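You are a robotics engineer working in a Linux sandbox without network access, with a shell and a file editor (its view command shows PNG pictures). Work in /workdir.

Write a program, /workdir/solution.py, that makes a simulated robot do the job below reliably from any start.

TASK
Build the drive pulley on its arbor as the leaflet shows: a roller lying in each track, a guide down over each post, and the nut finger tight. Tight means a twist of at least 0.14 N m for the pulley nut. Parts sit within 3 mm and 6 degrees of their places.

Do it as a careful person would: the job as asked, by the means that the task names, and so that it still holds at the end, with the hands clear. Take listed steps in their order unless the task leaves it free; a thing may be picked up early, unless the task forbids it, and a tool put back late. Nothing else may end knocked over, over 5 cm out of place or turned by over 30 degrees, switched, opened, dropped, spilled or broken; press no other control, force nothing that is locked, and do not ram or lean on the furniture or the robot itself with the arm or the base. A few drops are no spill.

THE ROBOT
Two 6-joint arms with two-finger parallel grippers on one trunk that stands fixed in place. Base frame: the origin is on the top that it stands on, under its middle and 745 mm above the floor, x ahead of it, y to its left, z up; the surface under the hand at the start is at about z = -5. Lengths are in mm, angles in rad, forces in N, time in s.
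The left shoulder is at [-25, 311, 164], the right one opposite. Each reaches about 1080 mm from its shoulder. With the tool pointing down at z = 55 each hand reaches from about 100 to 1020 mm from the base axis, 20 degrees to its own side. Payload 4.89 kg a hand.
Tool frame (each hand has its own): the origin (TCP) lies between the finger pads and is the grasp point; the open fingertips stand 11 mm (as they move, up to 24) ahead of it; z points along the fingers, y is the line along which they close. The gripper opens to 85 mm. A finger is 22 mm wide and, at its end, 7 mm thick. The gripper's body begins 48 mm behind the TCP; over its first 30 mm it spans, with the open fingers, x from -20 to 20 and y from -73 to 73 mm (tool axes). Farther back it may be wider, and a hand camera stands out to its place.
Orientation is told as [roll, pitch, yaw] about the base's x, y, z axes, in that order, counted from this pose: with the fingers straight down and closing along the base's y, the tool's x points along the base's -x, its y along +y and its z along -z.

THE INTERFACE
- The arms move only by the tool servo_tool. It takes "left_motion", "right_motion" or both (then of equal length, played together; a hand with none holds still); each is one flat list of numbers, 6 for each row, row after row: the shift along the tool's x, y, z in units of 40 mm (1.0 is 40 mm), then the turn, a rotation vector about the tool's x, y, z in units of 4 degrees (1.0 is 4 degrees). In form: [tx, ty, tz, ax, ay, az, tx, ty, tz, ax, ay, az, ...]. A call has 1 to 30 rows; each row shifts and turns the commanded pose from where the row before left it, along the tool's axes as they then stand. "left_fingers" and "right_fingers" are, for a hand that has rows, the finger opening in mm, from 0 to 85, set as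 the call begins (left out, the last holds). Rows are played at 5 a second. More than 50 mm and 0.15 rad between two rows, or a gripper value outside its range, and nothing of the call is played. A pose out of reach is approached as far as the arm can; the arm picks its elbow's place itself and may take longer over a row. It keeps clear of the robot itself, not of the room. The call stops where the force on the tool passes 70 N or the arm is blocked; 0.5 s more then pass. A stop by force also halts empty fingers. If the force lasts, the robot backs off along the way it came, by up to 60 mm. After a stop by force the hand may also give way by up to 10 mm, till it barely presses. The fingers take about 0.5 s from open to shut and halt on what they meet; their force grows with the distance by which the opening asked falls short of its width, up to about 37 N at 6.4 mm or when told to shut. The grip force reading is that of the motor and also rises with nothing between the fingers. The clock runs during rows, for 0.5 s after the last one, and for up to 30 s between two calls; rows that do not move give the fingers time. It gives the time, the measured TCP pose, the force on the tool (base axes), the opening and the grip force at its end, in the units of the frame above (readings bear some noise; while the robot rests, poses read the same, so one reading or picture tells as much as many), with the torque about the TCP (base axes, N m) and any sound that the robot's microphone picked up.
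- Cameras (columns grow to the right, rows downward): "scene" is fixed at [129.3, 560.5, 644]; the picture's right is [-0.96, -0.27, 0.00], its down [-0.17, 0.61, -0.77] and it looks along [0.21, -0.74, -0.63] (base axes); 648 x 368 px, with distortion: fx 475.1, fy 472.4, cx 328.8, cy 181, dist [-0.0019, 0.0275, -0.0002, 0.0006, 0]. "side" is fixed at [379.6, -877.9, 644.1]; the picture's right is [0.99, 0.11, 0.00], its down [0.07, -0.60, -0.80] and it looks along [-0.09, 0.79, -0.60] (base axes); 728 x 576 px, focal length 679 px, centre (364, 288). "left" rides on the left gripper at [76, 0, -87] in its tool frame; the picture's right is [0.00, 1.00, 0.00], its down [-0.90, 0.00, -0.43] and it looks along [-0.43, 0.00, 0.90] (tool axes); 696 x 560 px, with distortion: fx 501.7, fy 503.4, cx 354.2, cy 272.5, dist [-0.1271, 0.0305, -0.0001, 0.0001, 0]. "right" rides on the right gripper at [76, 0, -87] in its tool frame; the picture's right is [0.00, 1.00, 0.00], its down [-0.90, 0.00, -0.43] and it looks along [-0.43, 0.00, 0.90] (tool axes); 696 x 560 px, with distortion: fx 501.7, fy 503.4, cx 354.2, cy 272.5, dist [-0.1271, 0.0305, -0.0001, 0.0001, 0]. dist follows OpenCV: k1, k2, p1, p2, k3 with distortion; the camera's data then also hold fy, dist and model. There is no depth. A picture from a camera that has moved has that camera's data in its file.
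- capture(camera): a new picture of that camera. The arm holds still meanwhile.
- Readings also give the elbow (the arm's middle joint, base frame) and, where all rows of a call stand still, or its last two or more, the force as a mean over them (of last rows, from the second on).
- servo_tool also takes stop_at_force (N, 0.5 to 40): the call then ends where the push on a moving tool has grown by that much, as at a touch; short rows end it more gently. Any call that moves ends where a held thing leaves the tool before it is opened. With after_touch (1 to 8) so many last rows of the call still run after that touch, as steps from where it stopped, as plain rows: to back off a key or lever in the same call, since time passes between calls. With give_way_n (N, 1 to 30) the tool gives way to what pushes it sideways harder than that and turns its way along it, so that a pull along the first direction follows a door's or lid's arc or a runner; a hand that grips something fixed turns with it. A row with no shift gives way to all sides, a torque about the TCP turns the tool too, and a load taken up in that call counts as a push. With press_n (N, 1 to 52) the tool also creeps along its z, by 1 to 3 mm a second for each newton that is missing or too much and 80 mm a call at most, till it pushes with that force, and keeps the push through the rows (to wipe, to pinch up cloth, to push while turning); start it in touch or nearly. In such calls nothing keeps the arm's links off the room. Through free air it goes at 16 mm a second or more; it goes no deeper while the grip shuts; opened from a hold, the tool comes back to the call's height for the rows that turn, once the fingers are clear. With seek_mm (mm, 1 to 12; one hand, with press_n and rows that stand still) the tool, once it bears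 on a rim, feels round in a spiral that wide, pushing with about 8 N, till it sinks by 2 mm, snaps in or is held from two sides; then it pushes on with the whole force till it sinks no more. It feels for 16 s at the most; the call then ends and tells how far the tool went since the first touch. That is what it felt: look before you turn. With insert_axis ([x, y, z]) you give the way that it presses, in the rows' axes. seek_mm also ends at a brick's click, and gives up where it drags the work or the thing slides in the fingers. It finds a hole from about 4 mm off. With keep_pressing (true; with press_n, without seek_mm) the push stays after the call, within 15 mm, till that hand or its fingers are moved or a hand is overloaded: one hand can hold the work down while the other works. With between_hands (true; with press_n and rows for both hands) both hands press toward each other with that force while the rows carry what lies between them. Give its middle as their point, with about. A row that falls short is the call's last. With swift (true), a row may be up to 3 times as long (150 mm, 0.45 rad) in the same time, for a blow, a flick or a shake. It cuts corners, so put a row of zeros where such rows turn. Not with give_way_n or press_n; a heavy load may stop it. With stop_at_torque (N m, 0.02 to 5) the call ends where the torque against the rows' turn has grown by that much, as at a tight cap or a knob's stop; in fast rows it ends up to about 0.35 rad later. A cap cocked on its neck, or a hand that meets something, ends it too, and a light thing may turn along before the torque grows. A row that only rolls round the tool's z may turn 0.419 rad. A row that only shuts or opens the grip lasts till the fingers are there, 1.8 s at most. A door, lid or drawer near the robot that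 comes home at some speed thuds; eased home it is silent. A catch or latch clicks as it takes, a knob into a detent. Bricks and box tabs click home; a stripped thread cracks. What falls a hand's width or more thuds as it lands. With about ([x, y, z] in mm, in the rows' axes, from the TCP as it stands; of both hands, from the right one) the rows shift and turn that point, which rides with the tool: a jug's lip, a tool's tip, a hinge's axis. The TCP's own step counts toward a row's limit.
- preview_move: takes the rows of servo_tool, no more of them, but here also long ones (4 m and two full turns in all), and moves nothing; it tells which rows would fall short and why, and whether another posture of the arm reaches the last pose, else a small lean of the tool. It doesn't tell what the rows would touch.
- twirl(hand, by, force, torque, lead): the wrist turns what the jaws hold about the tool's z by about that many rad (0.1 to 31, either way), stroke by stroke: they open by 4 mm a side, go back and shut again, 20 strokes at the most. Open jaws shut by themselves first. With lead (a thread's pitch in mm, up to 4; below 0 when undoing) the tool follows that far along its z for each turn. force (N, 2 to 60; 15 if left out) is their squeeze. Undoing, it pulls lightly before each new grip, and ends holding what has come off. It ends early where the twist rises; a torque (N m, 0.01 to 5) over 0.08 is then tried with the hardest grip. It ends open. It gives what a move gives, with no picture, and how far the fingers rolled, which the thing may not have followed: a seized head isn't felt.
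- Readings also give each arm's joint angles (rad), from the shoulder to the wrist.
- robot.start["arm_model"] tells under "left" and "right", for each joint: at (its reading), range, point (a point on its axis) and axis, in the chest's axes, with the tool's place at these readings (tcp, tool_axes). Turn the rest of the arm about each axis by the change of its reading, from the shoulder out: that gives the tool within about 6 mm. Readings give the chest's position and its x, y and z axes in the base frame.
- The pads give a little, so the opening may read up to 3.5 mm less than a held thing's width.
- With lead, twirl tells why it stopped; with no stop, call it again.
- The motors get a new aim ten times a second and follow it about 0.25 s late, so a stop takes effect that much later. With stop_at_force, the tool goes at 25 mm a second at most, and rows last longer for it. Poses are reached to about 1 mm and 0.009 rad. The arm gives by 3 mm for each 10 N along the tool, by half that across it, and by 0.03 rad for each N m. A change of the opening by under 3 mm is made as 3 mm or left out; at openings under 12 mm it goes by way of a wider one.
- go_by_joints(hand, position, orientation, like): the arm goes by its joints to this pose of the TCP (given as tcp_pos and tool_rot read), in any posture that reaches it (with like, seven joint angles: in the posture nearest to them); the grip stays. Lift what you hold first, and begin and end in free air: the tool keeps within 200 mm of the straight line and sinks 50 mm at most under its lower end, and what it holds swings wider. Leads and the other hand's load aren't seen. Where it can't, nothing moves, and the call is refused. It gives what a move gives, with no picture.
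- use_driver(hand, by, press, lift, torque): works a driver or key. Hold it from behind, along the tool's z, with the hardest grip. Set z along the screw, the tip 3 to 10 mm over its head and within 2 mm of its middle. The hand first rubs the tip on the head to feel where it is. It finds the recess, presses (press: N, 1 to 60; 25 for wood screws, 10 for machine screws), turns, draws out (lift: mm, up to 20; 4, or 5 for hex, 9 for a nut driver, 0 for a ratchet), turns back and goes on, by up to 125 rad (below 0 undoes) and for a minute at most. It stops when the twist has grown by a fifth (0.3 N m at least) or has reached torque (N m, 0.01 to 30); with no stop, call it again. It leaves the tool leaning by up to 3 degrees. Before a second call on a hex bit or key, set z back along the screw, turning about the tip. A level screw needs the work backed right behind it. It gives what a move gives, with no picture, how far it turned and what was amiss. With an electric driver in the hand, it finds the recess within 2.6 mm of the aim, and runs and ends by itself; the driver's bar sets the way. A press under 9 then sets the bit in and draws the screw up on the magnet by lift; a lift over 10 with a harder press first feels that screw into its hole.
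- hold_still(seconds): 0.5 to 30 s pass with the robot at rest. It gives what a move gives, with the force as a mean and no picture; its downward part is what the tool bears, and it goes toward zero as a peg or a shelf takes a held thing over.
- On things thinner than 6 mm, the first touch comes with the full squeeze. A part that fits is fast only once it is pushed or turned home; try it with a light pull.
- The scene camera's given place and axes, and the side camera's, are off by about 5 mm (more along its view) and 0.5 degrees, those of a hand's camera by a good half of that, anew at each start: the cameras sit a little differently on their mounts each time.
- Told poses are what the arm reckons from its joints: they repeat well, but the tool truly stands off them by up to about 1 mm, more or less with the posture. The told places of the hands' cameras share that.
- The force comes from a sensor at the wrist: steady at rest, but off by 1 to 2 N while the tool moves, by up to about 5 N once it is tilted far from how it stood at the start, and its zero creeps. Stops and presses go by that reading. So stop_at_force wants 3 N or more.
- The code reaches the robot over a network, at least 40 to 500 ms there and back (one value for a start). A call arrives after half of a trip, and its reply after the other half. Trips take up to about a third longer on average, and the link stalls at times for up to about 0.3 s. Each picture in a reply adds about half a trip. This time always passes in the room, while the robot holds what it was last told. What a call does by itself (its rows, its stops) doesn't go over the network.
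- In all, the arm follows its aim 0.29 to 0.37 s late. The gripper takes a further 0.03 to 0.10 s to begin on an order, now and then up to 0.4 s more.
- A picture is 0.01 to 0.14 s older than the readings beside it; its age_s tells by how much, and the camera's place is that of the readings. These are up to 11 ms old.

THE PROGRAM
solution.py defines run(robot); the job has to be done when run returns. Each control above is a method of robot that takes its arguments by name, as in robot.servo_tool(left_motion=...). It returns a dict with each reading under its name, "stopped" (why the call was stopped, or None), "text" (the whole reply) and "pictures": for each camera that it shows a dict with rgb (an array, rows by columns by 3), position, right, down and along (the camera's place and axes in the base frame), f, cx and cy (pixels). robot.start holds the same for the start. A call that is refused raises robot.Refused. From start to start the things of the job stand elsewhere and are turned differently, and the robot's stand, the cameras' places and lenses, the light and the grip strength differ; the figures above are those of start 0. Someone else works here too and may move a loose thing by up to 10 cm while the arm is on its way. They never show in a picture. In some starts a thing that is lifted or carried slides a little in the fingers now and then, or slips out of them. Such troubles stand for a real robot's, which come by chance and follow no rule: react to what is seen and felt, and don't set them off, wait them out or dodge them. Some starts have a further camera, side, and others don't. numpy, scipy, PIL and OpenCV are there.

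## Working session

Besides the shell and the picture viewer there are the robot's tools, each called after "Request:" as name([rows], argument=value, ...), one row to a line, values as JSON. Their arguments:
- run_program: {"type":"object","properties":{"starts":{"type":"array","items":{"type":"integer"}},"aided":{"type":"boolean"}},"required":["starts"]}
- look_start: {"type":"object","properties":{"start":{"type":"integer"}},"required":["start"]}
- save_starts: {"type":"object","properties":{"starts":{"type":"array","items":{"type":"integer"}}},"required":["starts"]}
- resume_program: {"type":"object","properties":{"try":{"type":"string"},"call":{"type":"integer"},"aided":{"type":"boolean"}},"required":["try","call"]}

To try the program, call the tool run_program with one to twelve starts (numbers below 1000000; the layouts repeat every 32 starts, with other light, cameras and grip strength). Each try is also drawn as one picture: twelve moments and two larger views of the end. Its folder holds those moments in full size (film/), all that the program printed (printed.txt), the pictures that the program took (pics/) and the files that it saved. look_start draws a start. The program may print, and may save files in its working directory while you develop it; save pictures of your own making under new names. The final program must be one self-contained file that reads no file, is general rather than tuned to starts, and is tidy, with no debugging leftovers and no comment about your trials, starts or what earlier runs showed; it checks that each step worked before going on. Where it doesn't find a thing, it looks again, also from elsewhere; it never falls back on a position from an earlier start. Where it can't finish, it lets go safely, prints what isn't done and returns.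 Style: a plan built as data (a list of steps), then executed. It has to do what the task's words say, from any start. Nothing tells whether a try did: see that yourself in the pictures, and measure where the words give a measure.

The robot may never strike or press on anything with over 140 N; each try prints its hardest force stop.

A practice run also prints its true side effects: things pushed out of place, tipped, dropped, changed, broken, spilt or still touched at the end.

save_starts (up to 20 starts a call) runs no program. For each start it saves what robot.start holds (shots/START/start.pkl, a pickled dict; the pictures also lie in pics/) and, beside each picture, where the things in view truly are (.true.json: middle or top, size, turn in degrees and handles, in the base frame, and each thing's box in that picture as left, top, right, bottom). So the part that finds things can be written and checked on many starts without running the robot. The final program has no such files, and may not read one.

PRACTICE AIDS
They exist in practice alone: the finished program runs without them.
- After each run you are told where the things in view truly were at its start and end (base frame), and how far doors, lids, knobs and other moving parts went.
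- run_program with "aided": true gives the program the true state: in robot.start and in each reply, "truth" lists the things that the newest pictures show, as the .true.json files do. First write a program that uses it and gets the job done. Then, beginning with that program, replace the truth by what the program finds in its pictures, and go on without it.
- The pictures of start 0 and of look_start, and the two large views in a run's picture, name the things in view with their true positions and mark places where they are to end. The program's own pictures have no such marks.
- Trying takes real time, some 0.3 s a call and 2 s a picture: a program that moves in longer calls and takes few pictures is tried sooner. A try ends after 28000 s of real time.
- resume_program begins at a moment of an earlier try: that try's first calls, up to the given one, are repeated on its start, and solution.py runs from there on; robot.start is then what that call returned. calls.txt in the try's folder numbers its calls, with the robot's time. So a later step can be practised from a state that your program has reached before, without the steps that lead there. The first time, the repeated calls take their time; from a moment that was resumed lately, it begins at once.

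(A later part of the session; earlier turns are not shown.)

```bash
cd /workdir; cat src/10_geom.py src/45_find.py
```

```text
import itertools
from dataclasses import dataclass, field
from functools import cache, cached_property

import cv2
import numpy as np
from scipy import ndimage
from scipy.spatial.transform import Rotation

X, Y, Z = np.eye(3)
PI = np.pi


# ---------------------------------------------------------------- poses

def turn(vector):
    """The rotation matrix of a rotation vector."""
    return cv2.Rodrigues(np.asarray(vector, float))[0]


def turn_of(matrix):
    """The rotation vector of a rotation matrix."""
    return Rotation.from_matrix(matrix).as_rotvec()


def pose(position=(0, 0, 0), axes=None):
    result = np.eye(4)
    result[:3, 3] = position
    if axes is not None:
        result[:3, :3] = axes
    return result


def inverse(frame):
    return pose(-frame[:3, 3] @ frame[:3, :3], frame[:3, :3].T)


def shifted(frame, offset):
    return pose(offset) @ frame


def nudged(frame, twist):
    """Shifts a frame and turns it about its origin."""
    return pose(frame[:3, 3] + twist[:3], turn(twist[3:]) @ frame[:3, :3])


def spun(angle):
    return pose(axes=turn(Z * angle))


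def carry_points(frame, points):
    return points @ frame[:3, :3].T + frame[:3, 3]


def local_points(frame, points):
    return (points - frame[:3, 3]) @ frame[:3, :3]


def length(vectors):
    return np.linalg.norm(vectors, axis=-1)


def unit(vectors):
    return vectors / np.maximum(length(vectors), 1e-9)[..., None]


def heading(vector):
    return np.arctan2(vector[1], vector[0])


def wrapped(angle):
    return (angle + PI) % (2 * PI) - PI


# ---------------------------------------------------------------- shapes

def circle(radius, corners=48, at=(0, 0), phase=0.0):
    angles = phase + np.arange(corners) * 2 * PI / corners
    return np.c_[np.cos(angles), np.sin(angles)] * radius + at


def rectangle(x0, x1, y0, y1):
    return np.array([[x0, y0], [x1, y0], [x1, y1], [x0, y1]], float)


class Slab:
    """An outline (anticlockwise), repeated round z or with a round bore, drawn out between two heights."""

    def __init__(self, outline, low, high, bore=0.0, copies=1, frame=None, rims=(True, True)):
        outlines = [np.asarray(outline, float) @ spun(k * 2 * PI / copies)[:2, :2].T for k in range(copies)]
        self.loops = outlines + ([circle(bore)[::-1]] if bore else [])
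        self.low, self.high, self.rims = low, high, rims
        self.frame = pose() if frame is None else frame
        self.walls = [carry_points(self.frame, np.array([np.c_[loop, np.full(len(loop), z)] for z in (low, high)]))
                      for loop in self.loops]
        self.hull = np.hstack(self.walls[:copies]).reshape(-1, 3)
        span = np.ptp(np.vstack(outlines), axis=0)
        border = 0.3 * span.max() + 5
        self.cell = (span.max() + 2 * border) / 500
        self.corner = np.vstack(outlines).min(0) - border
        inside = np.zeros(((span + 2 * border) / self.cell).astype(int)[::-1] + 1, np.uint8)
        drawn = [np.round((loop - self.corner) / self.cell * 16).astype(np.int32) for loop in self.loops]
        cv2.fillPoly(inside, drawn, 1, shift=4)
        self.field = self.cell * (cv2.distanceTransform(1 - inside, cv2.DIST_L2, 5)
                                  - cv2.distanceTransform(inside, cv2.DIST_L2, 5) + inside)

    def distance(self, points):
        """Signed distances of points from the surface."""
        points = local_points(self.frame, points)
        cells = (points[..., :2] - self.corner) / self.cell
        kept = np.clip(cells, 0, np.array(self.field.shape[::-1]) - 1)
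        index = np.rint(kept).astype(int)
        across = self.field[index[..., 1], index[..., 0]] + length(cells - kept) * self.cell
        along = np.maximum(self.low - points[..., 2], points[..., 2] - self.high)
        return np.where((across > 0) & (along > 0), np.hypot(across, along), np.maximum(across, along))

    def edges(self, eye, spacing):
        """Points and tangents on the edges that face the eye."""
        eye = local_points(self.frame, eye)
        points, tangents = [np.zeros((0, 3))], [np.zeros((0, 3))]
        for loop in self.loops:
            sides = np.roll(loop, -1, 0) - loop
            ways = unit(sides)
            facing = np.sum(ways[:, ::-1] * [1, -1] * (eye[:2] - loop), 1) > 0
            ends = np.cumsum(length(sides))
            steps = np.arange(spacing / 2, ends[-1], spacing)
            side = np.searchsorted(ends, steps)
            flat = loop[side] + sides[side] - ways[side] * (ends[side] - steps)[:, None]
            faces = (self.low, eye[2] < self.low), (self.high, eye[2] > self.high)
            for height, face_shows in itertools.compress(faces, self.rims):
                shown = facing[side] | face_shows
                points.append(np.c_[flat, np.full(len(flat), height)][shown])
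                tangents.append(np.c_[ways[side], np.zeros(len(flat))][shown])
            heights = np.arange(self.low + spacing / 2, self.high, spacing)
            for corner in loop[facing != np.roll(facing, 1)]:
                points.append(np.c_[np.tile(corner, (len(heights), 1)), heights])
                tangents.append(np.tile(Z, (len(heights), 1)))
        return carry_points(self.frame, np.vstack(points)), np.vstack(tangents) @ self.frame[:3, :3].T


class Wire:
    """A run of edges through some corners, and its mirror image across y."""

    def __init__(self, *corners):
        self.sides = [(start * flip, end * flip) for start, end in itertools.pairwise(np.array(corners, float))
                      for flip in ([1, 1, 1], [1, -1, 1])]

    def edges(self, eye, spacing):
        steps = [(start + unit(end - start) * step, unit(end - start)) for start, end in self.sides
                 for step in np.arange(spacing / 2, length(end - start), spacing)]
        return np.reshape(steps, (-1, 2, 3)).swapaxes(0, 1)


def post(radius, low, high, bore=0.0, rims=(False, True)):
    return Slab(circle(radius), low, high, bore, rims=rims)


def slotted(back, half_width):
    """A guide's outline: its slot opens towards +x."""
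    side = np.array([[back, -half_width], [8, -half_width], [8, -3], [-0.4, -3]])
    return np.vstack([side, side[::-1] * [1, -1]])


def notched_disc():
    """The ramp plate's outline: one of its three notches opens towards +x."""
    edge = np.arcsin(7.9 / 51)
    arc = np.linspace(edge, 2 * PI / 3 - edge, 24)
    third = np.vstack([[[36, -7.9], [36, 7.9]], 51 * np.c_[np.cos(arc), np.sin(arc)]])
    return np.vstack([third @ turn(Z * k * 2 * PI / 3)[:2, :2].T for k in range(3)])


@dataclass(eq=False)
class Kind:
    """What is known of a sort of thing. Its z axis is its own axis, pointing up in the finished pulley."""
    name: str
    colour: str
    slabs: list
    folds: int                                     # symmetry about z; 0 if it is round
    filling: list = field(default_factory=list)    # solid too, but with no edges to be relied on
    topples: tuple = ()                            # the turns that lay it on another side
    wires: tuple = ()                              # further edges

    def __post_init__(self):
        self.hull = np.vstack([slab.hull for slab in self.slabs + self.filling])
        self.radius = length(self.hull).max()

    def distance(self, points):
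        return np.min([slab.distance(points) for slab in self.slabs + self.filling], axis=0)


BOARD, RAIL_TOP = 8.0, 18.0
COLLAR_TOP, SHOULDER, ARBOR_TIP = 31.0, 79.5, 97.5
THREAD_PITCH = 1.75
TRACK_FLOOR, WEDGE_TOP, HUB_TOP, PLATE_THICKNESS = 13.5, 24.0, 27.4, 2.5
WEDGE = [[18.1, 0], [49.1, -17.9], [51.5, -9], [52.3, 0], [51.5, 9], [49.1, 17.9]]
SIDEWAYS = pose(axes=turn(X * PI / 2))
TOP_ONLY = (False, True)
ON_SIDE, PROPPED, LEANING = Y * PI / 2, Y * 1.2, Y * 0.75

ARBOR = Kind("arbor", "orange",
             [Slab(rectangle(-55, 55, -65, 65), 0, BOARD), post(20, 15, COLLAR_TOP),
              post(7, COLLAR_TOP, SHOULDER, rims=(False, False)), post(5, 95, ARBOR_TIP)], 2,
             [post(25, BOARD, 11), post(22, 11, 15), post(5.5, SHOULDER, 95)]
             + [Slab(circle(5.8, 12, (45, y)), BOARD, 12, copies=2) for y in (-55, 55)])
LEAFLET = Kind("leaflet", "light",
               [Slab([[-97, 0], [97, 0], [97, 3], [60, 265], [55, 265]], -210, 210, frame=SIDEWAYS)], 1)
ROLLER_BOARD = Kind("roller board", "yellow", [Slab(rectangle(-55, 55, -90, 90), 0, BOARD)], 2,
                    [Slab(rectangle(-40, 40, -67, 67), BOARD, 10)])
RING_BOARD = Kind("ring board", "yellow", [Slab(rectangle(-35, 35, -95, 95), 0, BOARD)], 2)
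RAILS = Kind("ring board's rails", "yellow", [Slab(rectangle(-30, 30, y - 4, y + 4), BOARD, RAIL_TOP) for y in (10, 60)], 1)
SPACER = Kind("black spacer ring", "dark", [Slab(circle(19), -1.5, 1.5, 7.5)], 0)
BUSH = Kind("steel bush", "grey", [Slab(circle(11), -17.2, 17.2, 7.5)], 0, topples=(ON_SIDE, PROPPED, LEANING))
HALF = Kind("pulley half", "light",
            [Slab(circle(57), 10.5, 14, 15), post(55.55, 14, 28.4, 52.2), Slab(circle(17.5), 0, HUB_TOP, 11.45),
             Slab(WEDGE, 23.5, 23.9, copies=6, rims=TOP_ONLY),
             Slab(rectangle(42.1, 55.55, -2.45, 2.45), 24, 41, copies=3, rims=TOP_ONLY),
             Slab(rectangle(42.1, 55.55, -1.15, 1.15), 42.6, 43, copies=3, rims=TOP_ONLY)], 3,
            [post(38, 5, TRACK_FLOOR, 11.6), Slab(WEDGE, TRACK_FLOOR, WEDGE_TOP, copies=6)])
ROLLER = Kind("roller weight", "red", [Slab(circle(10), -8.5, 8.5)], 0, topples=(ON_SIDE, PROPPED, LEANING))
PLATE = Kind("ramp plate", "yellow",
             [Slab(notched_disc(), 0, PLATE_THICKNESS, 7.4), post(13.3, PLATE_THICKNESS, 12.3, 7.4)], 3)
GUIDE = Kind("nylon guide", "white", [], 1,
             [Slab(slotted(-8, 10), 0.2, 8.5), Slab(slotted(-4.6, 7.2), -7, 3), Slab(slotted(-3.6, 6.2), -8.5, -4)],
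             (*(sign * turned for sign in (1, -1) for turned in (X * PI / 2, X * 1.2, ON_SIDE)), -Y * 1.15, X * PI),
             (Wire((-8, 0, 8.5), (-8, 10, 8.5), (8, 10, 8.5), (8, 3, 8.5), (-0.4, 3, 8.5), (-0.4, 0, 8.5)),
              Wire((8, 3, 8.5), (8, 3, -7), (8, 4.2, -8.5), (8, 6.2, -8.5), (8, 7.2, -7), (8, 7.2, 0), (8, 10, 0)),
              Wire((8, 10, 8.5), (8, 10, 0), (-8, 10, 0), (-8, 0, 0)), Wire((-8, 10, 8.5), (-8, 10, 0)),
              Wire((-4.6, 7.2, 0), (-4.6, 7.2, -7)), Wire((8, 6.2, -8.5), (-3.6, 6.2, -8.5), (-3.6, 0, -8.5))))
WASHER = Kind("pulley washer", "grey", [Slab(circle(14), -1.25, 1.25, 6.5)], 0)
NUT = Kind("pulley nut", "dark", [Slab(circle(10.97, 6, phase=PI / 6), -6, 6, 6.2)], 6, topples=(ON_SIDE, LEANING))


@dataclass(eq=False)
class Thing:
    kind: Kind
    frame: np.ndarray
    score: float = 0.0      # how well it matched its picture
    seat: object = None     # where it has been fitted

    @property
    def place(self):
        return self.frame[:3, 3]

    @property
    def top(self):
        return carry_points(self.frame, self.kind.hull)[:, 2].max()

    @property
    def foot(self):
        return carry_points(self.frame, self.kind.hull)[:, 2].min()

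    def distance(self, points):
        return self.kind.distance(local_points(self.frame, points))

    def overlaps(self, other):
        """Whether the two take up much the same patch of the table."""
        patches = [cv2.convexHull(np.float32(carry_points(thing.frame, thing.kind.hull)[:, :2]))
                   for thing in (self, other)]
        return cv2.intersectConvexConvex(*patches)[0] > 0.3 * min(map(cv2.contourArea, patches))


# ---------------------------------------------------------------- recognising things

LEAST_MATCH, FAIR_MATCH, GOOD_MATCH = 0.33, 0.45, 0.68
BOARDS, RINGS = (ARBOR, RING_BOARD, ROLLER_BOARD), (SPACER, WASHER)


def level_for(view, place, detail):
    """How often the picture is to be halved for a pixel to span about `detail` millimetres."""
    return max(0, round(np.log2(view.scale(place) * detail)))


@dataclass
class Evidence:
    """What a picture shows of a thing that is supposed to be there."""
    edges: float = 0.0           # how well its edges show on the whole
    all_round: float = 0.0       # the same, judged mostly by its worst sides
    standing_out: float = 0.0    # by its colour
    in_sight: float = 0.0


def evidence(thing, view, hiders):
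    kind, relief = thing.kind, view.relief(hiders)
    points, tangents = outline(thing, view, relief)
    free, covered = view.open & (relief < thing.top), view.silhouette([thing])
    around = cv2.dilate(np.uint8(covered), None, iterations=int(2 + 3 * view.scale(thing.place))) > covered
    if len(points) < 12 or not (covered & free).any() or not (around & free).any():
        return Evidence()
    pixels, normals = drawn(thing.frame, view, points, tangents)
    agreement = view.edge_agreement(pixels[None], normals, level_for(view, thing.place, 0.35 + kind.radius / 250))[0]
    sectors = heading((pixels - view.project(thing.place)).T) // (PI / 4)
    by_sector = np.sort([agreement[sectors == sector].mean() for sector in np.unique(sectors)])
    colour = view.colours[kind.colour]
    return Evidence(agreement.mean(), np.average(by_sector, weights=[3, 4, 3, 2, 1, 1, 1, 1, 1][:len(by_sector)]),
                    colour[covered & free].mean() - 0.7 * colour[around & free].mean(),
                    min(len(points) / len(outline(thing, view)[0]), len(by_sector) / 8))


def match(thing, view, hiders):
    """How surely a picture shows a thing that was not known to be there, from 0 to 1."""
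    seen = evidence(thing, view, hiders)
    doubt = ramp(seen.in_sight, 0.2, 0.8) if thing.kind.radius > 50 else ramp(seen.in_sight, 0.4, 0.9)
    return float(seen.all_round * ramp(seen.standing_out, -0.1, 0.6) * doubt)


def resting_frames(kind, place, step):
    """The ways in which a thing can rest on a level at a place, `step` millimetres apart at its rim."""
    frames = []
    for topple in (0 * Z, *kind.topples):
        folds = kind.folds if not topple.any() else 1 + (topple is ON_SIDE and kind.folds != 1)
        count = int(np.ceil(2 * PI * kind.radius / folds / step)) if folds else 1
        lift = -(kind.hull @ turn(topple)[2]).min()
        frames += [pose(place + Z * lift, turn(Z * 2 * PI * k / count / max(folds, 1)) @ turn(topple))
                   for k in range(count)]
    return frames


def search(kind, frames, span, view, hiders):
    """The best match of a kind in a picture, within `span` millimetres of one of the frames, or None."""
    place = frames[0][:3, 3]
    level = level_for(view, place, 0.45 + kind.radius / 45)
    step = 1.3 * 2 ** level / view.scale(place)
    steps = np.arange(-span, span + step, step)
    shifts = grid(steps, steps, [0])
    guesses = []
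    for frame in frames:
        points, tangents = rough_edges(kind, tuple(np.rint(12 * unit(local_points(frame, view.eye)))))
        pixels, normals = drawn(frame, view, points, tangents)
        slopes = view.project(carry_points(frame, points) + np.array([[X], [Y]])) - pixels
        agreement = view.edge_agreement(pixels + np.tensordot(shifts[:, :2], slopes, 1), normals, level).mean(1)
        guesses.append(Thing(kind, shifted(frame, shifts[agreement.argmax()]), agreement.max()))
    guesses.sort(key=lambda guess: -guess.score)
    tried, found = [], []
    near = [thing for thing in hiders if thing.kind is not LEAFLET
            and length(thing.place - place) < thing.kind.radius + kind.radius + span + 10]
    for guess in guesses:
        if len(tried) == 4 or guess.score < max(0.3, 0.78 * guesses[0].score):
            break
        if any(np.linalg.norm((guess.frame - frame)[:3, :3]) * kind.radius < 5 * step for frame in tried):
            continue
        tried.append(guess.frame)
        thing = fit(guess, [view], MAYBE_LEANING if kind.topples else ROUGHLY_LEVEL, 2 * step, near)
        thing.score = match(thing, view, near)
        found.append(thing)
    return max(found, key=lambda thing: thing.score, default=None)


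def spots(view, colour, size, height, allowed):
    """The places on a level where the picture shows a patch of a colour, of about that radius."""
    radius = size * view.scale(view.on_level(view.centre, height))
    shrink = max(1, int(radius / 4))
    patches = np.float32(view.colours[colour] * allowed)
    gaps = ndimage.label(patches < 0.5)[0]
    patches[(np.bincount(gaps.flat) < PI * radius ** 2)[gaps] & (gaps > 0)] = 0.6    # a bore counts as part of its ring
    patches = cv2.resize(patches, None, None, 1 / shrink, 1 / shrink, cv2.INTER_AREA)
    patches, radius = blurred(patches, 0.5 * radius / shrink), radius / shrink
    around = np.sort([ndimage.shift(patches, way, order=0) for way in circle(2 * radius, 12)], axis=0)
    standing_out = patches - around[5:9].mean(0)
    peaks = (standing_out == ndimage.maximum_filter(standing_out, int(1.8 * radius))) & (standing_out > 0.25)
    rows, columns = np.nonzero(peaks)
    order = np.argsort(-standing_out[peaks])[:16]
    pixels = (np.c_[columns, rows][order] + 0.5) * shrink - 0.5
    return view.on_level(pixels, height) if len(pixels) else []


def recognise(kinds, view, level, hiders, within=True):
    """The things of these kinds that a picture shows on a level or on a board there, the surest first."""
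    allowed = view.open & within & (view.relief(hiders) < level + 13)
    found = []
    for kind in kinds:
        size = 0.9 * np.sqrt(np.prod(np.sort(np.ptp(kind.hull, axis=0))[1:])) / 2
        for spot in spots(view, kind.colour, size, level + 13, allowed):
            sight = np.linspace(spot, view.eye, 40)
            if any(thing.distance(sight).min() < 5 for thing in hiders if thing.kind is LEAFLET):
                continue
            to_boards = {thing.kind: thing.distance(spot - 9 * Z) for thing in hiders if thing.kind in BOARDS}
            to_board, on_rail = min(to_boards.values(), default=np.inf), kind in RINGS and to_boards.get(RING_BOARD, 0) < 0
            supports = [(0, to_board > -3.5), (BOARD, to_board < 15 and not on_rail), (RAIL_TOP - 3, on_rail)]
            for height in itertools.compress(*zip(*supports)):
                place = view.on_level(view.project(spot), level + max(13, height + 8))
                frames = resting_frames(kind, np.r_[place[:2], level + height], 2.6 + kind.radius / 25)
                found.append(search(kind, frames, 3 + 0.6 * kind.radius, view, hiders))
    kept, taken = [], ~(view.open & within)
    for thing in sorted(filter(None, found), key=lambda thing: -thing.score * thing.kind.radius ** 0.4):
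        covered = view.silhouette([thing]) & view.open
        if thing.score > LEAST_MATCH and taken[covered].mean() < 0.3:
            kept.append(thing)
            taken |= covered
    return kept


def locate(thing, views, hiders, table):
    """A thing as several pictures show it together; the first alone left its height and its tilt in doubt."""
    ray, fits = views[0].eye - thing.place, []
    doubts = [(rise, (0, 0)) for rise in (0, 7, -7, 14, -14, 21)] + [(0, tilt) for tilt in circle(0.5, 8)]
    for rise, tilt in doubts:
        found = Thing(thing.kind, nudged(thing.frame, np.r_[0, 0, 0, tilt, 0]))
        found.frame = shifted(found.frame, ray * (rise + thing.foot - found.foot) / ray[2])
        for freedoms, reach in (UPRIGHT, 4), (ANYHOW, 2 + thing.kind.radius / 20), (ANYHOW, 1):
            found = fit(found, views, freedoms, reach, hiders)
        if not thing.kind.folds:    # a round thing's turn about its own axis means nothing
            found.frame = found.frame @ spun(-turn_of(thing.frame[:3, :3].T @ found.frame[:3, :3])[2])
        seen = evidence(found, views[-1], hiders)
        found.score = (seen.edges + seen.all_round) / 2 * ramp(seen.in_sight, 0.2, 0.5) * ramp(found.foot - table, -7, -3)
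        fits.append(found)
        if found.score > GOOD_MATCH:
            break
    return max(fits, key=lambda found: found.score)


def likeliest_spin(things, span, view, hiders, load):
    """The motion by which some things have turned together about the first, as their spoke-like edges show."""
    pivot, relief, edges = things[0].place, view.relief(hiders), []
    for thing in things:
        points, tangents = outline(thing, view, relief)
        edges.append((carry_points(thing.frame, points) - pivot, tangents @ thing.frame[:3, :3].T))
    points, tangents = map(np.vstack, zip(*edges))
    spokes = abs(np.sum(unit(points * [1, 1, 0]) * tangents, 1)) > 0.5
    free, level = ~view.silhouette(load), level_for(view, pivot, 0.8)

    def merit(angle):
        pixels, normals = drawn(pose(pivot) @ spun(angle), view, points[spokes], tangents[spokes])
        agreement = view.edge_agreement(pixels[None], normals, level) * view.at(free, pixels)
        return (agreement.sum() + 8) * (1 - 0.3 * abs(angle) ** 0.5)

    return pose(pivot) @ spun(max(np.linspace(-span, span, 105), key=merit) if spokes.any() else 0) @ pose(-pivot)


def find_leaflet(views, arbor):
    """The leaflet, which stands somewhere behind the arbor, by its border against the mat, or None."""
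    foot, slope = np.linspace([-97, -200, 0], [-97, 200, 0], 16), np.linspace([-92, 0, 9], [-10, 0, 152], 8)
    border = np.vstack([foot, slope + 210 * Y, slope - 210 * Y])
    outward = 11 * np.repeat([-X, -X, Y, -Y], 8, axis=0)
    frames = np.array([arbor.frame @ pose(place, axes) for axes in map(turn, np.arange(-0.6, 0.61, 0.04)[:, None] * Z)
                       for place in grid(np.arange(200, 440, 12), np.arange(-264, 270, 12), [0])])
    scores = np.zeros(len(frames))
    for view, (point, way) in itertools.product(views, zip(border, outward)):
        pixels = view.project(np.array([frames[:, :3] @ np.r_[point + side * way, 1] for side in (1, -1)]))
        outside, inside = view.at(view.colours["mat"], pixels)
        scores += (outside - inside) * view.at(view.open, pixels).all(0)
    if scores.max() < 12:
        return None
    mean = frames[scores > 0.93 * scores.max()].mean(0)
    return fit(Thing(LEAFLET, pose(mean[:3, 3]) @ spun(heading(mean[:3, 0]))), views, ON_LEVEL, 10)
```

```bash
cd /workdir; cat src/30_view.py src/40_fit.py
```

```text
# ---------------------------------------------------------------- pictures

def ramp(values, none, full):
    return np.clip((values - none) / (full - none), 0, 1)


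def blurred(image, sigma):
    return cv2.GaussianBlur(image, (0, 0), sigma)


class View:
    """A picture of a hand camera."""

    def __init__(self, picture, arm, bodies):
        self.arm, self.tool, self.opening = arm, arm.tool, arm.opening
        self.rgb = np.asarray(picture["rgb"], np.uint8)
        self.size = np.array(self.rgb.shape[1::-1])
        axes = np.array([picture["right"], picture["down"], picture["along"]]).T
        self.told = pose(picture["position"], Rotation.from_matrix(axes).as_matrix())
        self.focal = np.array([picture["f"], picture.get("fy", picture["f"])])
        self.centre = np.array([picture["cx"], picture["cy"]])
        self.distortion = np.array(picture.get("dist", np.zeros(5)), float)
        self.smooth = blurred(self.rgb.astype(np.float32), 0.7)
        self.open = self._unhidden(bodies)
        self.white = self._white()
        self._fields = {}

    def camera(self, mount=None):
        mount = self.arm.mount if mount is None else mount
        return self.told @ pose(mount[:3], turn(mount[3:]))

    @property
    def eye(self):
        return self.camera()[:3, 3]

    def project(self, points, mount=None):
        seen = local_points(self.camera(mount), points)
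        flat = np.clip(seen[..., :2] / np.maximum(seen[..., 2:], 1), -4, 4)
        square = np.minimum(np.sum(flat ** 2, -1, keepdims=True), 2)
        k1, k2, p1, p2, k3 = self.distortion
        bent = (flat * (1 + square * (k1 + square * (k2 + square * k3)))
                + 2 * flat[..., :1] * flat[..., 1:] * [p1, p2] + (square + 2 * flat ** 2) * [p2, p1])
        return bent * self.focal + self.centre

    def on_level(self, pixels, height):
        """Where the rays through these pixels meet a level plane."""
        lens = np.array([[self.focal[0], 0, self.centre[0]], [0, self.focal[1], self.centre[1]], [0, 0, 1]])
        pixels = np.array(pixels, float)
        flat = cv2.undistortPoints(pixels.reshape(-1, 1, 2), lens, self.distortion).reshape(-1, 2)
        rays = np.c_[flat, np.ones(len(flat))] @ self.camera()[:3, :3].T
        points = self.eye + rays * (height - self.eye[2]) / np.minimum(rays[:, 2:], -0.05)
        return points.reshape(pixels.shape[:-1] + (3,))

    def at(self, image, pixels):
        index = np.clip(np.rint(pixels).astype(int), 0, self.size - 1)
        return image[index[..., 1], index[..., 0]]

    def shows(self, points):
        return self.at(self.open, self.project(points))

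    def scale(self, point):
        """Pixels for each millimetre at a point."""
        return self.focal[0] / length(point - self.eye)

    def relief(self, things):
        """For each pixel, how high the things reach that cover it."""
        relief = np.full(self.rgb.shape[:2], -np.inf, np.float32)
        pieces = [[carry_points(thing.frame, wall) for wall in slab.walls]
                  for thing in things for slab in thing.kind.slabs + thing.kind.filling]
        for walls in sorted(pieces, key=lambda walls: walls[0][..., 2].max()):
            top = float(walls[0][..., 2].max())
            walls = [np.rint(8 * self.project(wall)).astype(np.int32) for wall in walls]
            for face in (0, 1):
                cv2.fillPoly(relief, [wall[face] for wall in walls], top, shift=3)
            for low, high in walls:
                for panel in np.stack([low, high, np.roll(high, 1, 0), np.roll(low, 1, 0)], 1):
                    cv2.fillConvexPoly(relief, panel, top, shift=3)
        return relief

    def silhouette(self, things):
        return np.isfinite(self.relief(things))

    @cached_property
    def colours(self):
        """How well each pixel goes with each colour."""
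        logs = np.log(blurred(self.smooth, 0.8) / self.white + 4)
        warm, blue = logs[..., 0] - logs[..., 1], logs[..., 2] - logs[..., 1]
        light = logs[..., 1] - np.median(logs[self.open, 1])
        mat = ramp(warm, -0.11, -0.21)
        grey = (1 - mat) * ramp(blue, -0.24, -0.13) * ramp(warm, 0.26, 0.13)
        yellow = ramp(blue, -0.13, -0.22) * ramp(warm, 0.45, 0.33) * ramp(warm, -0.08, 0.02)
        orange = ramp(warm, 0.22, 0.33) * ramp(blue, -0.05, -0.18)
        return {"mat": mat, "grey": grey, "dark": grey * ramp(light, 0.5, -0.3), "light": grey * ramp(light, -0.9, -0.2),
                "white": grey * ramp(light, -0.5, 0.7), "red": ramp(warm + 0.65 * np.minimum(blue, 0), 0.27, 0.48),
                "yellow": yellow, "orange": np.minimum(orange + yellow, 1)}    # glare pales orange to yellow

    def edge_field(self, level):
        """Each pixel's edge as a doubled direction, of length 1 if it is clear, in the picture halved so often."""
        if level not in self._fields:
            tones = np.sqrt(self.smooth + 6)
            for _ in range(level):
                tones = cv2.pyrDown(tones)
            across, down = cv2.Scharr(tones, -1, 1, 0), cv2.Scharr(tones, -1, 0, 1)
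            energy, shown = np.sum(across ** 2 + down ** 2, -1), self.open[::2 ** level, ::2 ** level]
            doubled = np.stack([np.sum(across ** 2 - down ** 2, -1), np.sum(2 * across * down, -1)], -1)
            faint = 10 * float(np.percentile(energy[shown], 35)) + 12
            self._fields[level] = doubled * (shown / (energy + faint))[..., None]
        return self._fields[level]

    def edge_agreement(self, pixels, normals, level):
        """How well the picture's edges go with each point of some outlines, from -1 to 1."""
        across, down = np.float32(normals).T
        seen = cv2.remap(self.edge_field(level), np.float32(pixels / 2 ** level), None, cv2.INTER_LINEAR)
        return seen[..., 0] * (across ** 2 - down ** 2) + seen[..., 1] * (2 * across * down)

    def _fingers(self, boxes):
        """The pixels covered by boxes on both fingers: half width, from and to outwards, from and to the tip."""
        mask = np.zeros(self.rgb.shape[:2], np.uint8)
        for side, (half_width, inner, outer, back, front) in itertools.product((-1, 1), boxes):
            corners = grid([-half_width, half_width], side * (self.opening / 2 + np.array([inner, outer])),
                           fingertip(self.opening) + np.array([back, front]))
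            cv2.fillConvexPoly(mask, cv2.convexHull(self.project(carry_points(self.tool, corners)).astype(np.int32)), 1)
        return mask > 0

    def _white(self):
        """The camera's colour cast. The fingers show it, best when they face up and the mat doesn't tinge them."""
        white = self.smooth[self._fingers([(8, 2.5, 9.5, -30, -8)])].mean(0) * [1, 1, 1.04]
        if self.tool[2, 0] > 0.12:
            self.arm.whites.append(white / white.mean())
        return np.float32(np.median(self.arm.whites or [white / white.mean()], axis=0))

    def _unhidden(self, bodies):
        """The pixels that neither the fingers nor the rest of the robot cover."""
        slack = np.array([1, -1, 1, 0, 1]) * (1.2 if self.arm.mount.any() else 6)
        fingers = self._fingers(np.array([(11, 0, 7, -40, 0), (11, 0, 14, -40, -7), (20, 0, 45, -65, -38)]) + slack)
        mask = np.pad(np.uint8(~fingers)[4:-4, 4:-4], 4)
        seen = local_points(self.camera(), bodies[:, :3])
        for ball in bodies[seen[:, 2] > bodies[:, 3] + 10]:
            towards = unit(ball[:3] - self.eye)
            across = unit(np.cross(towards, self.told[:3, 0]))
            radius = np.clip(ball[2] - 5, 0, 1.08 * ball[3])    # a part may lie just in front of the robot's feet
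            rim = ball[:3] + circle(radius, 12) @ np.array([across, np.cross(towards, across)])
            cv2.fillConvexPoly(mask, self.project(rim).astype(np.int32), 0)
        return mask.astype(bool)


# ---------------------------------------------------------------- fitting shapes to pictures

def visible_edges(kind, eye, spacing):
    """Points and tangents on those edges of a kind that it doesn't hide itself, and that aren't seen end-on."""
    points, tangents = map(np.vstack, zip(*[part.edges(eye, spacing) for part in (*kind.slabs, *kind.wires)]))
    towards = unit(eye - points)
    rays = points[:, None] + towards[:, None] * np.geomspace(0.7, 1.5 * kind.radius, 20)[:, None]
    shown = (kind.distance(rays).min(1) > -0.2 - kind.radius / 400) & (abs(np.sum(towards * tangents, 1)) < 0.93)
    return points[shown], tangents[shown]


@cache
def rough_edges(kind, direction):
    return visible_edges(kind, 350 * unit(np.array(direction)), kind.radius / 18 + 1)


def outline(thing, view, relief=None):
    """Points and tangents, in the thing's frame, on its edges; with a relief, only those that nothing covers."""
    spacing = max(1.6 / view.scale(thing.place), thing.kind.radius / 28)
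    points, tangents = visible_edges(thing.kind, local_points(thing.frame, view.eye), spacing)
    if relief is None:
        return points, tangents
    placed = carry_points(thing.frame, points)
    shown = view.shows(placed) & (view.at(relief, view.project(placed)) < placed[:, 2] + 1.5)
    return points[shown], tangents[shown]


def drawn(frame, view, points, tangents):
    """An outline's pixels and their normals."""
    pixels, ahead = view.project(carry_points(frame, np.array([points, points + 0.2 * tangents])))
    return pixels, unit(ahead - pixels)[:, ::-1] * [1, -1]


def nearest_edges(view, pixels, normals, reach):
    """How far along each normal the likeliest edge lies, and how far it can be trusted."""
    steps = np.arange(-np.ceil(reach) - 1, reach + 1.6, 0.5)
    lines = pixels[:, None] + normals[:, None] * steps[:, None]
    profile = np.mean([cv2.remap(view.smooth, np.float32(lines + aside * normals[:, None, ::-1] * [1, -1]), None,
                                 cv2.INTER_CUBIC, borderMode=cv2.BORDER_REPLICATE) for aside in (-1, 0, 1)], axis=0)
    slope = length(profile[:, 2:] - profile[:, :-2]) / np.sqrt(profile.mean((1, 2)) + 10)[:, None]
    before, here, after, steps = slope[:, :-2], slope[:, 1:-1], slope[:, 2:], steps[2:-2]
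    merit = np.sqrt(here) * ((here > before) & (here >= after)) * np.exp(-(steps / reach) ** 2)
    best = np.arange(len(pixels)), merit.argmax(1)
    bend = np.minimum(before[best] - 2 * here[best] + after[best], -1e-6)
    offsets = steps[best[1]] + np.clip(0.25 * (before[best] - after[best]) / bend, -0.5, 0.5)
    return offsets, (merit[best] > 0) * np.clip(here[best] - 0.25, 0, 1)


def fit(thing, views, freedoms, reach=2.0, hiders=(), arm=None):
    """The thing, moved till its edges lie on those in the pictures.

    Each row of `freedoms` is a twist by which the thing may well be off, and edges are sought within `reach`
    millimetres. With `arm`, the mount of that arm's camera is fitted as well."""
    reliefs = [view.relief(hiders) for view in views]
    spreads = MOUNT_SPREAD if arm else np.zeros((0, 6))
    start = arm.mount if arm else None
    amounts = np.zeros(len(freedoms) + len(spreads))
    found = Thing(thing.kind, thing.frame)
    for count, share in enumerate((1, 1, 0.7, 0.5, 0.3, 0.2, 0, 0)):
        if count in (0, 3):
            outlines = [outline(found, view, relief) for view, relief in zip(views, reliefs)]
        matrix, wanted = np.eye(len(amounts)), -amounts
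        for view, (points, tangents) in zip(views, outlines):
            if len(points) < 8:
                continue
            pixels, normals = drawn(found.frame, view, points, tangents)
            span = max(1.6, share * reach * view.scale(found.place))
            offsets, trust = nearest_edges(view, pixels, normals, span)
            moved = [view.project(carry_points(nudged(found.frame, 0.01 * twist), points)) for twist in freedoms]
            moved += [view.project(carry_points(found.frame, points), arm.mount + 0.01 * spread)
                      if view.arm is arm else pixels for spread in spreads]
            slopes = np.sum((moved - pixels) * normals, -1) / 0.01
            weights = trust / (1 + (2.5 * offsets / span) ** 2) ** 2 / span ** 2
            matrix += slopes * weights @ slopes.T
            wanted += slopes * weights @ offsets
        amounts = amounts + np.linalg.solve(matrix, wanted)
        found.frame = nudged(thing.frame, amounts[:len(freedoms)] @ freedoms)
        if arm:
            arm.mount = start + amounts[len(freedoms):] @ spreads
    return found


MOUNT_SPREAD = np.diag([3, 3, 6, 0.01, 0.01, 0.01])
ANYHOW = np.diag([10, 10, 10, 0.3, 0.3, 0.3])
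ON_LEVEL, UPRIGHT = ANYHOW[[0, 1, 5]], ANYHOW[[0, 1, 2, 5]]
SLIGHTLY = ON_LEVEL * [0.4, 0.4, 0, 0, 0, 0.15]
ROUGHLY_LEVEL, MAYBE_LEANING = UPRIGHT * [1, 1, 0.15, 1, 1, 1], ANYHOW * [1, 1, 0.15, 0.1, 0.1, 1]
```

```bash
cd /workdir; cat src/60_bench.py
```

```text
# ---------------------------------------------------------------- keeping track of the table

FAR, NEAR = 470.0, 250.0
LARGE_PARTS, SMALL_PARTS = (HALF, PLATE), (SPACER, BUSH, ROLLER, GUIDE, WASHER, NUT)
FIRST_LOOKS = [(320, -60), (300, -280), (300, 200), (520, -150), (520, 150)]                   # in the base frame
OVERVIEW = [(0, 0), (130, -300), (-150, -280), (-200, 0), (-150, 280), (130, 300), (170, 0)]    # in the arbor's frame
CALIBRATION = [(-1.5, 0.0, 235), (-0.5, -0.3, 235), (0.0, 0.44, 420), (0.5, 0.75, 235), (1.5, 0.0, 235)]
WALL_BEHIND_ARBOR = 500.0
CROWDING = 100.0
PERCHES = {HALF: (36, 43, 50, 57, 64), PLATE: (76.5,), NUT: (96,)}    # how high a part may stay that falls onto the shaft


class Bench(Rig):
    """Finds out, and keeps track of, what lies where."""

    def __init__(self, robot):
        super().__init__(robot)
        self.astray = {}    # the kinds of which a part has got away, and over which spot
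        self.tried = []     # the tool's poses in all grasps so far

    def one(self, kind):
        """The surest thing of a kind; the one on the arbor, if there is one."""
        return max((thing for thing in self.things if thing.kind is kind), default=None,
                   key=lambda thing: (bool(thing.seat), thing.score))

    def loose(self, *kinds):
        return [thing for thing in self.things if thing.kind in kinds and not thing.seat]

    def neighbours(self, thing):
        return [other for other in self.things if other is not thing and other.kind is not LEAFLET
                and length(other.place - thing.place) < other.kind.radius + thing.kind.radius + 40]

    def beside_arbor(self, x, y):
        return carry_points(self.one(ARBOR).frame, np.array([x, y, 0.0]))

    def off_axis(self, places):
        return length((places - self.one(ARBOR).place)[..., :2])

    def find_arbor(self):
        camera = self.robot.start["pictures"]["scene"]    # it is trained on the work
        sight = np.linspace(camera["position"], camera["position"] + 2000 * np.array(camera["along"]), 200)
        if sight[length(sight[:, :2] - FIRST_LOOKS[0]).argmin(), 2] > 620:
            raise Setback("the work lies on a top high above the robot's shoulders", np.inf)
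        for arm in self.arms:
            self.move(arm, line(arm.tool, shifted(arm.tool, Z * max(3, 400 - arm.tool[2, 3]))))
        for x, y in FIRST_LOOKS:
            view = self.look_at(np.array([x, y, self.table]), FAR)
            for arbor in recognise([ARBOR], view, self.table, []) if view else []:
                around = view.project(carry_points(arbor.frame, np.c_[circle(95), np.zeros(48)]))
                if arbor.score > 0.62 and view.at(view.colours["mat"], around).mean() > 0.35:
                    arbor.frame = arbor.frame @ spun(PI * (arbor.frame[0, 0] < 0))
                    self.things.append(arbor)
                    return
        raise Setback("the arbor was not found")

    def find_surroundings(self):
        arbor, views = self.one(ARBOR), []
        self.wall = arbor.frame[:3, 0], arbor.frame[:3, 0] @ arbor.place + WALL_BEHIND_ARBOR
        for y in (-170, 170, 0, -330, 330):
            views += filter(None, [self.look_at(self.beside_arbor(200, y), FAR)])
            leaflet = find_leaflet(views, arbor) if len(views) > 1 else None
            if leaflet:
                self.things.append(leaflet)
                self.unseen_up_to = 50.0
                return
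        raise Setback("the leaflet's stand was not found, so the hands cannot keep clear of it")

    def calibrate(self):
        """Measures the arbor and the mounts of the hand cameras together, from several sides."""
        arbor = self.one(ARBOR)
        for arm in (self.other(self.active), self.active):
            facing = heading(arbor.place - arm.base)
            views = [self.look_at(arbor.place + 25 * Z, distance, [arm], turn(Z * (facing + yaw)) @ FINGERS_DOWN
                                  @ turn(Y * tilt)) for yaw, tilt, distance in CALIBRATION]
            views = list(filter(None, views))
            if len(views) < 4:
                continue
            measured = arbor
            for reach in (20, 10, 5, 3, 1):
                measured = fit(measured, views, UPRIGHT, reach, arm=arm)
            if np.median([evidence(measured, view, []).all_round for view in views]) < 0.62:
                continue
            if not self.calibrated:
                arbor.frame, self.table = measured.frame, measured.place[2]
            self.calibrated.append(arm)
        if not self.calibrated:
            raise Setback("the hand cameras could not be calibrated on the arbor")

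    def survey(self):
        views = [self.look_at(self.beside_arbor(x, y), FAR) for x, y in OVERVIEW]
        views, standing = list(filter(None, views)), list(self.things)
        boards = [board for view in views for board in recognise((RING_BOARD, ROLLER_BOARD), view, self.table, standing)]
        for board in sorted(boards, key=lambda board: -board.score):
            if not self.one(board.kind) and not any(board.overlaps(thing) for thing in self.things):
                self.things.append(board)
        for view in views:
            self.study(view)
        for board in self.loose(RING_BOARD):
            self.things.append(min((Thing(RAILS, board.frame @ spun(angle)) for angle in (0, PI)),
                                   key=lambda rails: sum(min(rails.distance(ring.place), 20) for ring in self.loose(*RINGS))))
        self.unseen_up_to = 0.0

    def follow_boards(self, place, views):
        """Measures the boards by a place again, for a finger may have shifted them."""
        for board in self.loose(RING_BOARD, ROLLER_BOARD):
            if board.distance(place) < 45:
                others = self.neighbours(board)
                found = fit(fit(board, views, SLIGHTLY, 8, others), views, SLIGHTLY, 2, others)
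                if evidence(found, views[0], others).edges > evidence(board, views[0], others).edges + 0.05:
                    motion = found.frame @ inverse(board.frame)
                    for thing in [board] + self.loose(RAILS) * (board.kind is RING_BOARD):
                        thing.frame = motion @ thing.frame

    def study(self, view):
        """Brings what is known of the loose parts up to date with a picture. Gives those that it shows."""
        shown = []
        for kinds in (LARGE_PARTS, SMALL_PARTS):
            known = self.loose(*kinds)
            hiders = [thing for thing in self.things if thing not in self.loose(*kinds, *SMALL_PARTS, RAILS)]
            seen = recognise(kinds, view, self.table, hiders) + self.strays(kinds, view, hiders)
            for old in known:
                rivals = [new for new in seen if new.overlaps(old)]
                if self.in_plain_sight(old, view) or any(new.score > old.score for new in rivals):
                    self.things.remove(old)
                else:
                    seen = [new for new in seen if new not in rivals]
            self.things += seen
            shown += seen
        return shown

    def strays(self, kinds, view, hiders):
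        """The parts that got away and lie on the pulley, or have caught on the shaft."""
        half, plate, found = self.one(HALF), self.one(PLATE), []
        for kind in set(self.astray).intersection(kinds):
            if kind in PERCHES and not any(thing.kind is kind for thing in hiders):
                perched = [thing for height in PERCHES[kind] for thing in recognise([kind], view, self.table + height, [])
                           if self.off_axis(thing.place) < 6 and thing.score > FAIR_MATCH]
                found += sorted(perched, key=lambda thing: thing.score)[-1:]
            if kind in SMALL_PARTS and half and half.seat:
                level = plate.place[2] + PLATE_THICKNESS if plate and plate.seat else half.place[2] + WEDGE_TOP
                within = view.silhouette([half]) & ~view.silhouette([thing for thing in hiders + found if thing.kind is kind])
                lying = [thing for sunk in (0, 8)[:1 + (kind is ROLLER)]    # a roller may lie askew in a track
                         for thing in recognise([kind], view, level - sunk, hiders, within)]
                found += [thing for thing in lying
                          if not any(rival.score > thing.score and rival.overlaps(thing) for rival in lying)]
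        return found

    def in_plain_sight(self, thing, view):
        if length(thing.place - view.eye) > 1.3 * NEAR:
            return False
        hull = carry_points(thing.frame, thing.kind.hull)
        free = view.open & (view.relief(self.neighbours(thing)) < thing.top + 3)
        return view.at(free, view.project(hull)).mean() > 0.75

    def round_arbor(self, *kinds):
        """Yields the loose things of these kinds that lie on the pulley or close by it."""
        return self.seek(kinds, [(self.beside_arbor(0, 0), 1.1 * NEAR)] * 3, CROWDING)

    def anywhere(self, kind):
        """Yields the loose things of a kind, looking for them ever farther afield."""
        places = sorted(grid(np.arange(-340, 341, 170), np.arange(-600, 601, 200), [0]), key=length)
        looks = [(self.beside_arbor(x, y), FAR) for x, y in OVERVIEW]
        if kind in self.astray:
            yield from self.round_arbor(kind)
            under_pulley = [(self.beside_arbor(x, y), 0.9 * NEAR) for x, y in circle(48, 5)]
            looks = [(self.astray[kind], 1.2 * NEAR)] + under_pulley * (self.one(HALF) in self.stack) + looks
        yield from self.seek([kind], looks + [(self.beside_arbor(x, y), 1.2 * NEAR) for x, y, _ in places])

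    def seek(self, kinds, looks, radius=np.inf):
        """Yields loose things of these kinds within a radius of the arbor, the surest first, each with a close
        picture of it. Whenever it knows of no more, it takes the next of the looks."""
        eyes, examined = [], []
        while True:
            fresh = [thing for thing in self.loose(*kinds) if self.off_axis(thing.place) < radius
                     and sum(length(thing.place - place) < 12 for place in examined) < 2]
            if fresh:
                target = max(fresh, key=lambda thing: thing.score)
                examined.append(target.place)
                view = self.look_at(target.place, NEAR, unlike=eyes[-1:], spot=min(target.kind.radius + 4, 40))
            elif looks:
                view = self.look_at(*looks.pop(0), unlike=eyes[-2:])
            else:
                return
            if view:
                eyes.append(view.eye)
                for thing in self.study(view):
                    if fresh and thing.kind in kinds and length(thing.place - target.place) < 25:
                        yield thing, view
```

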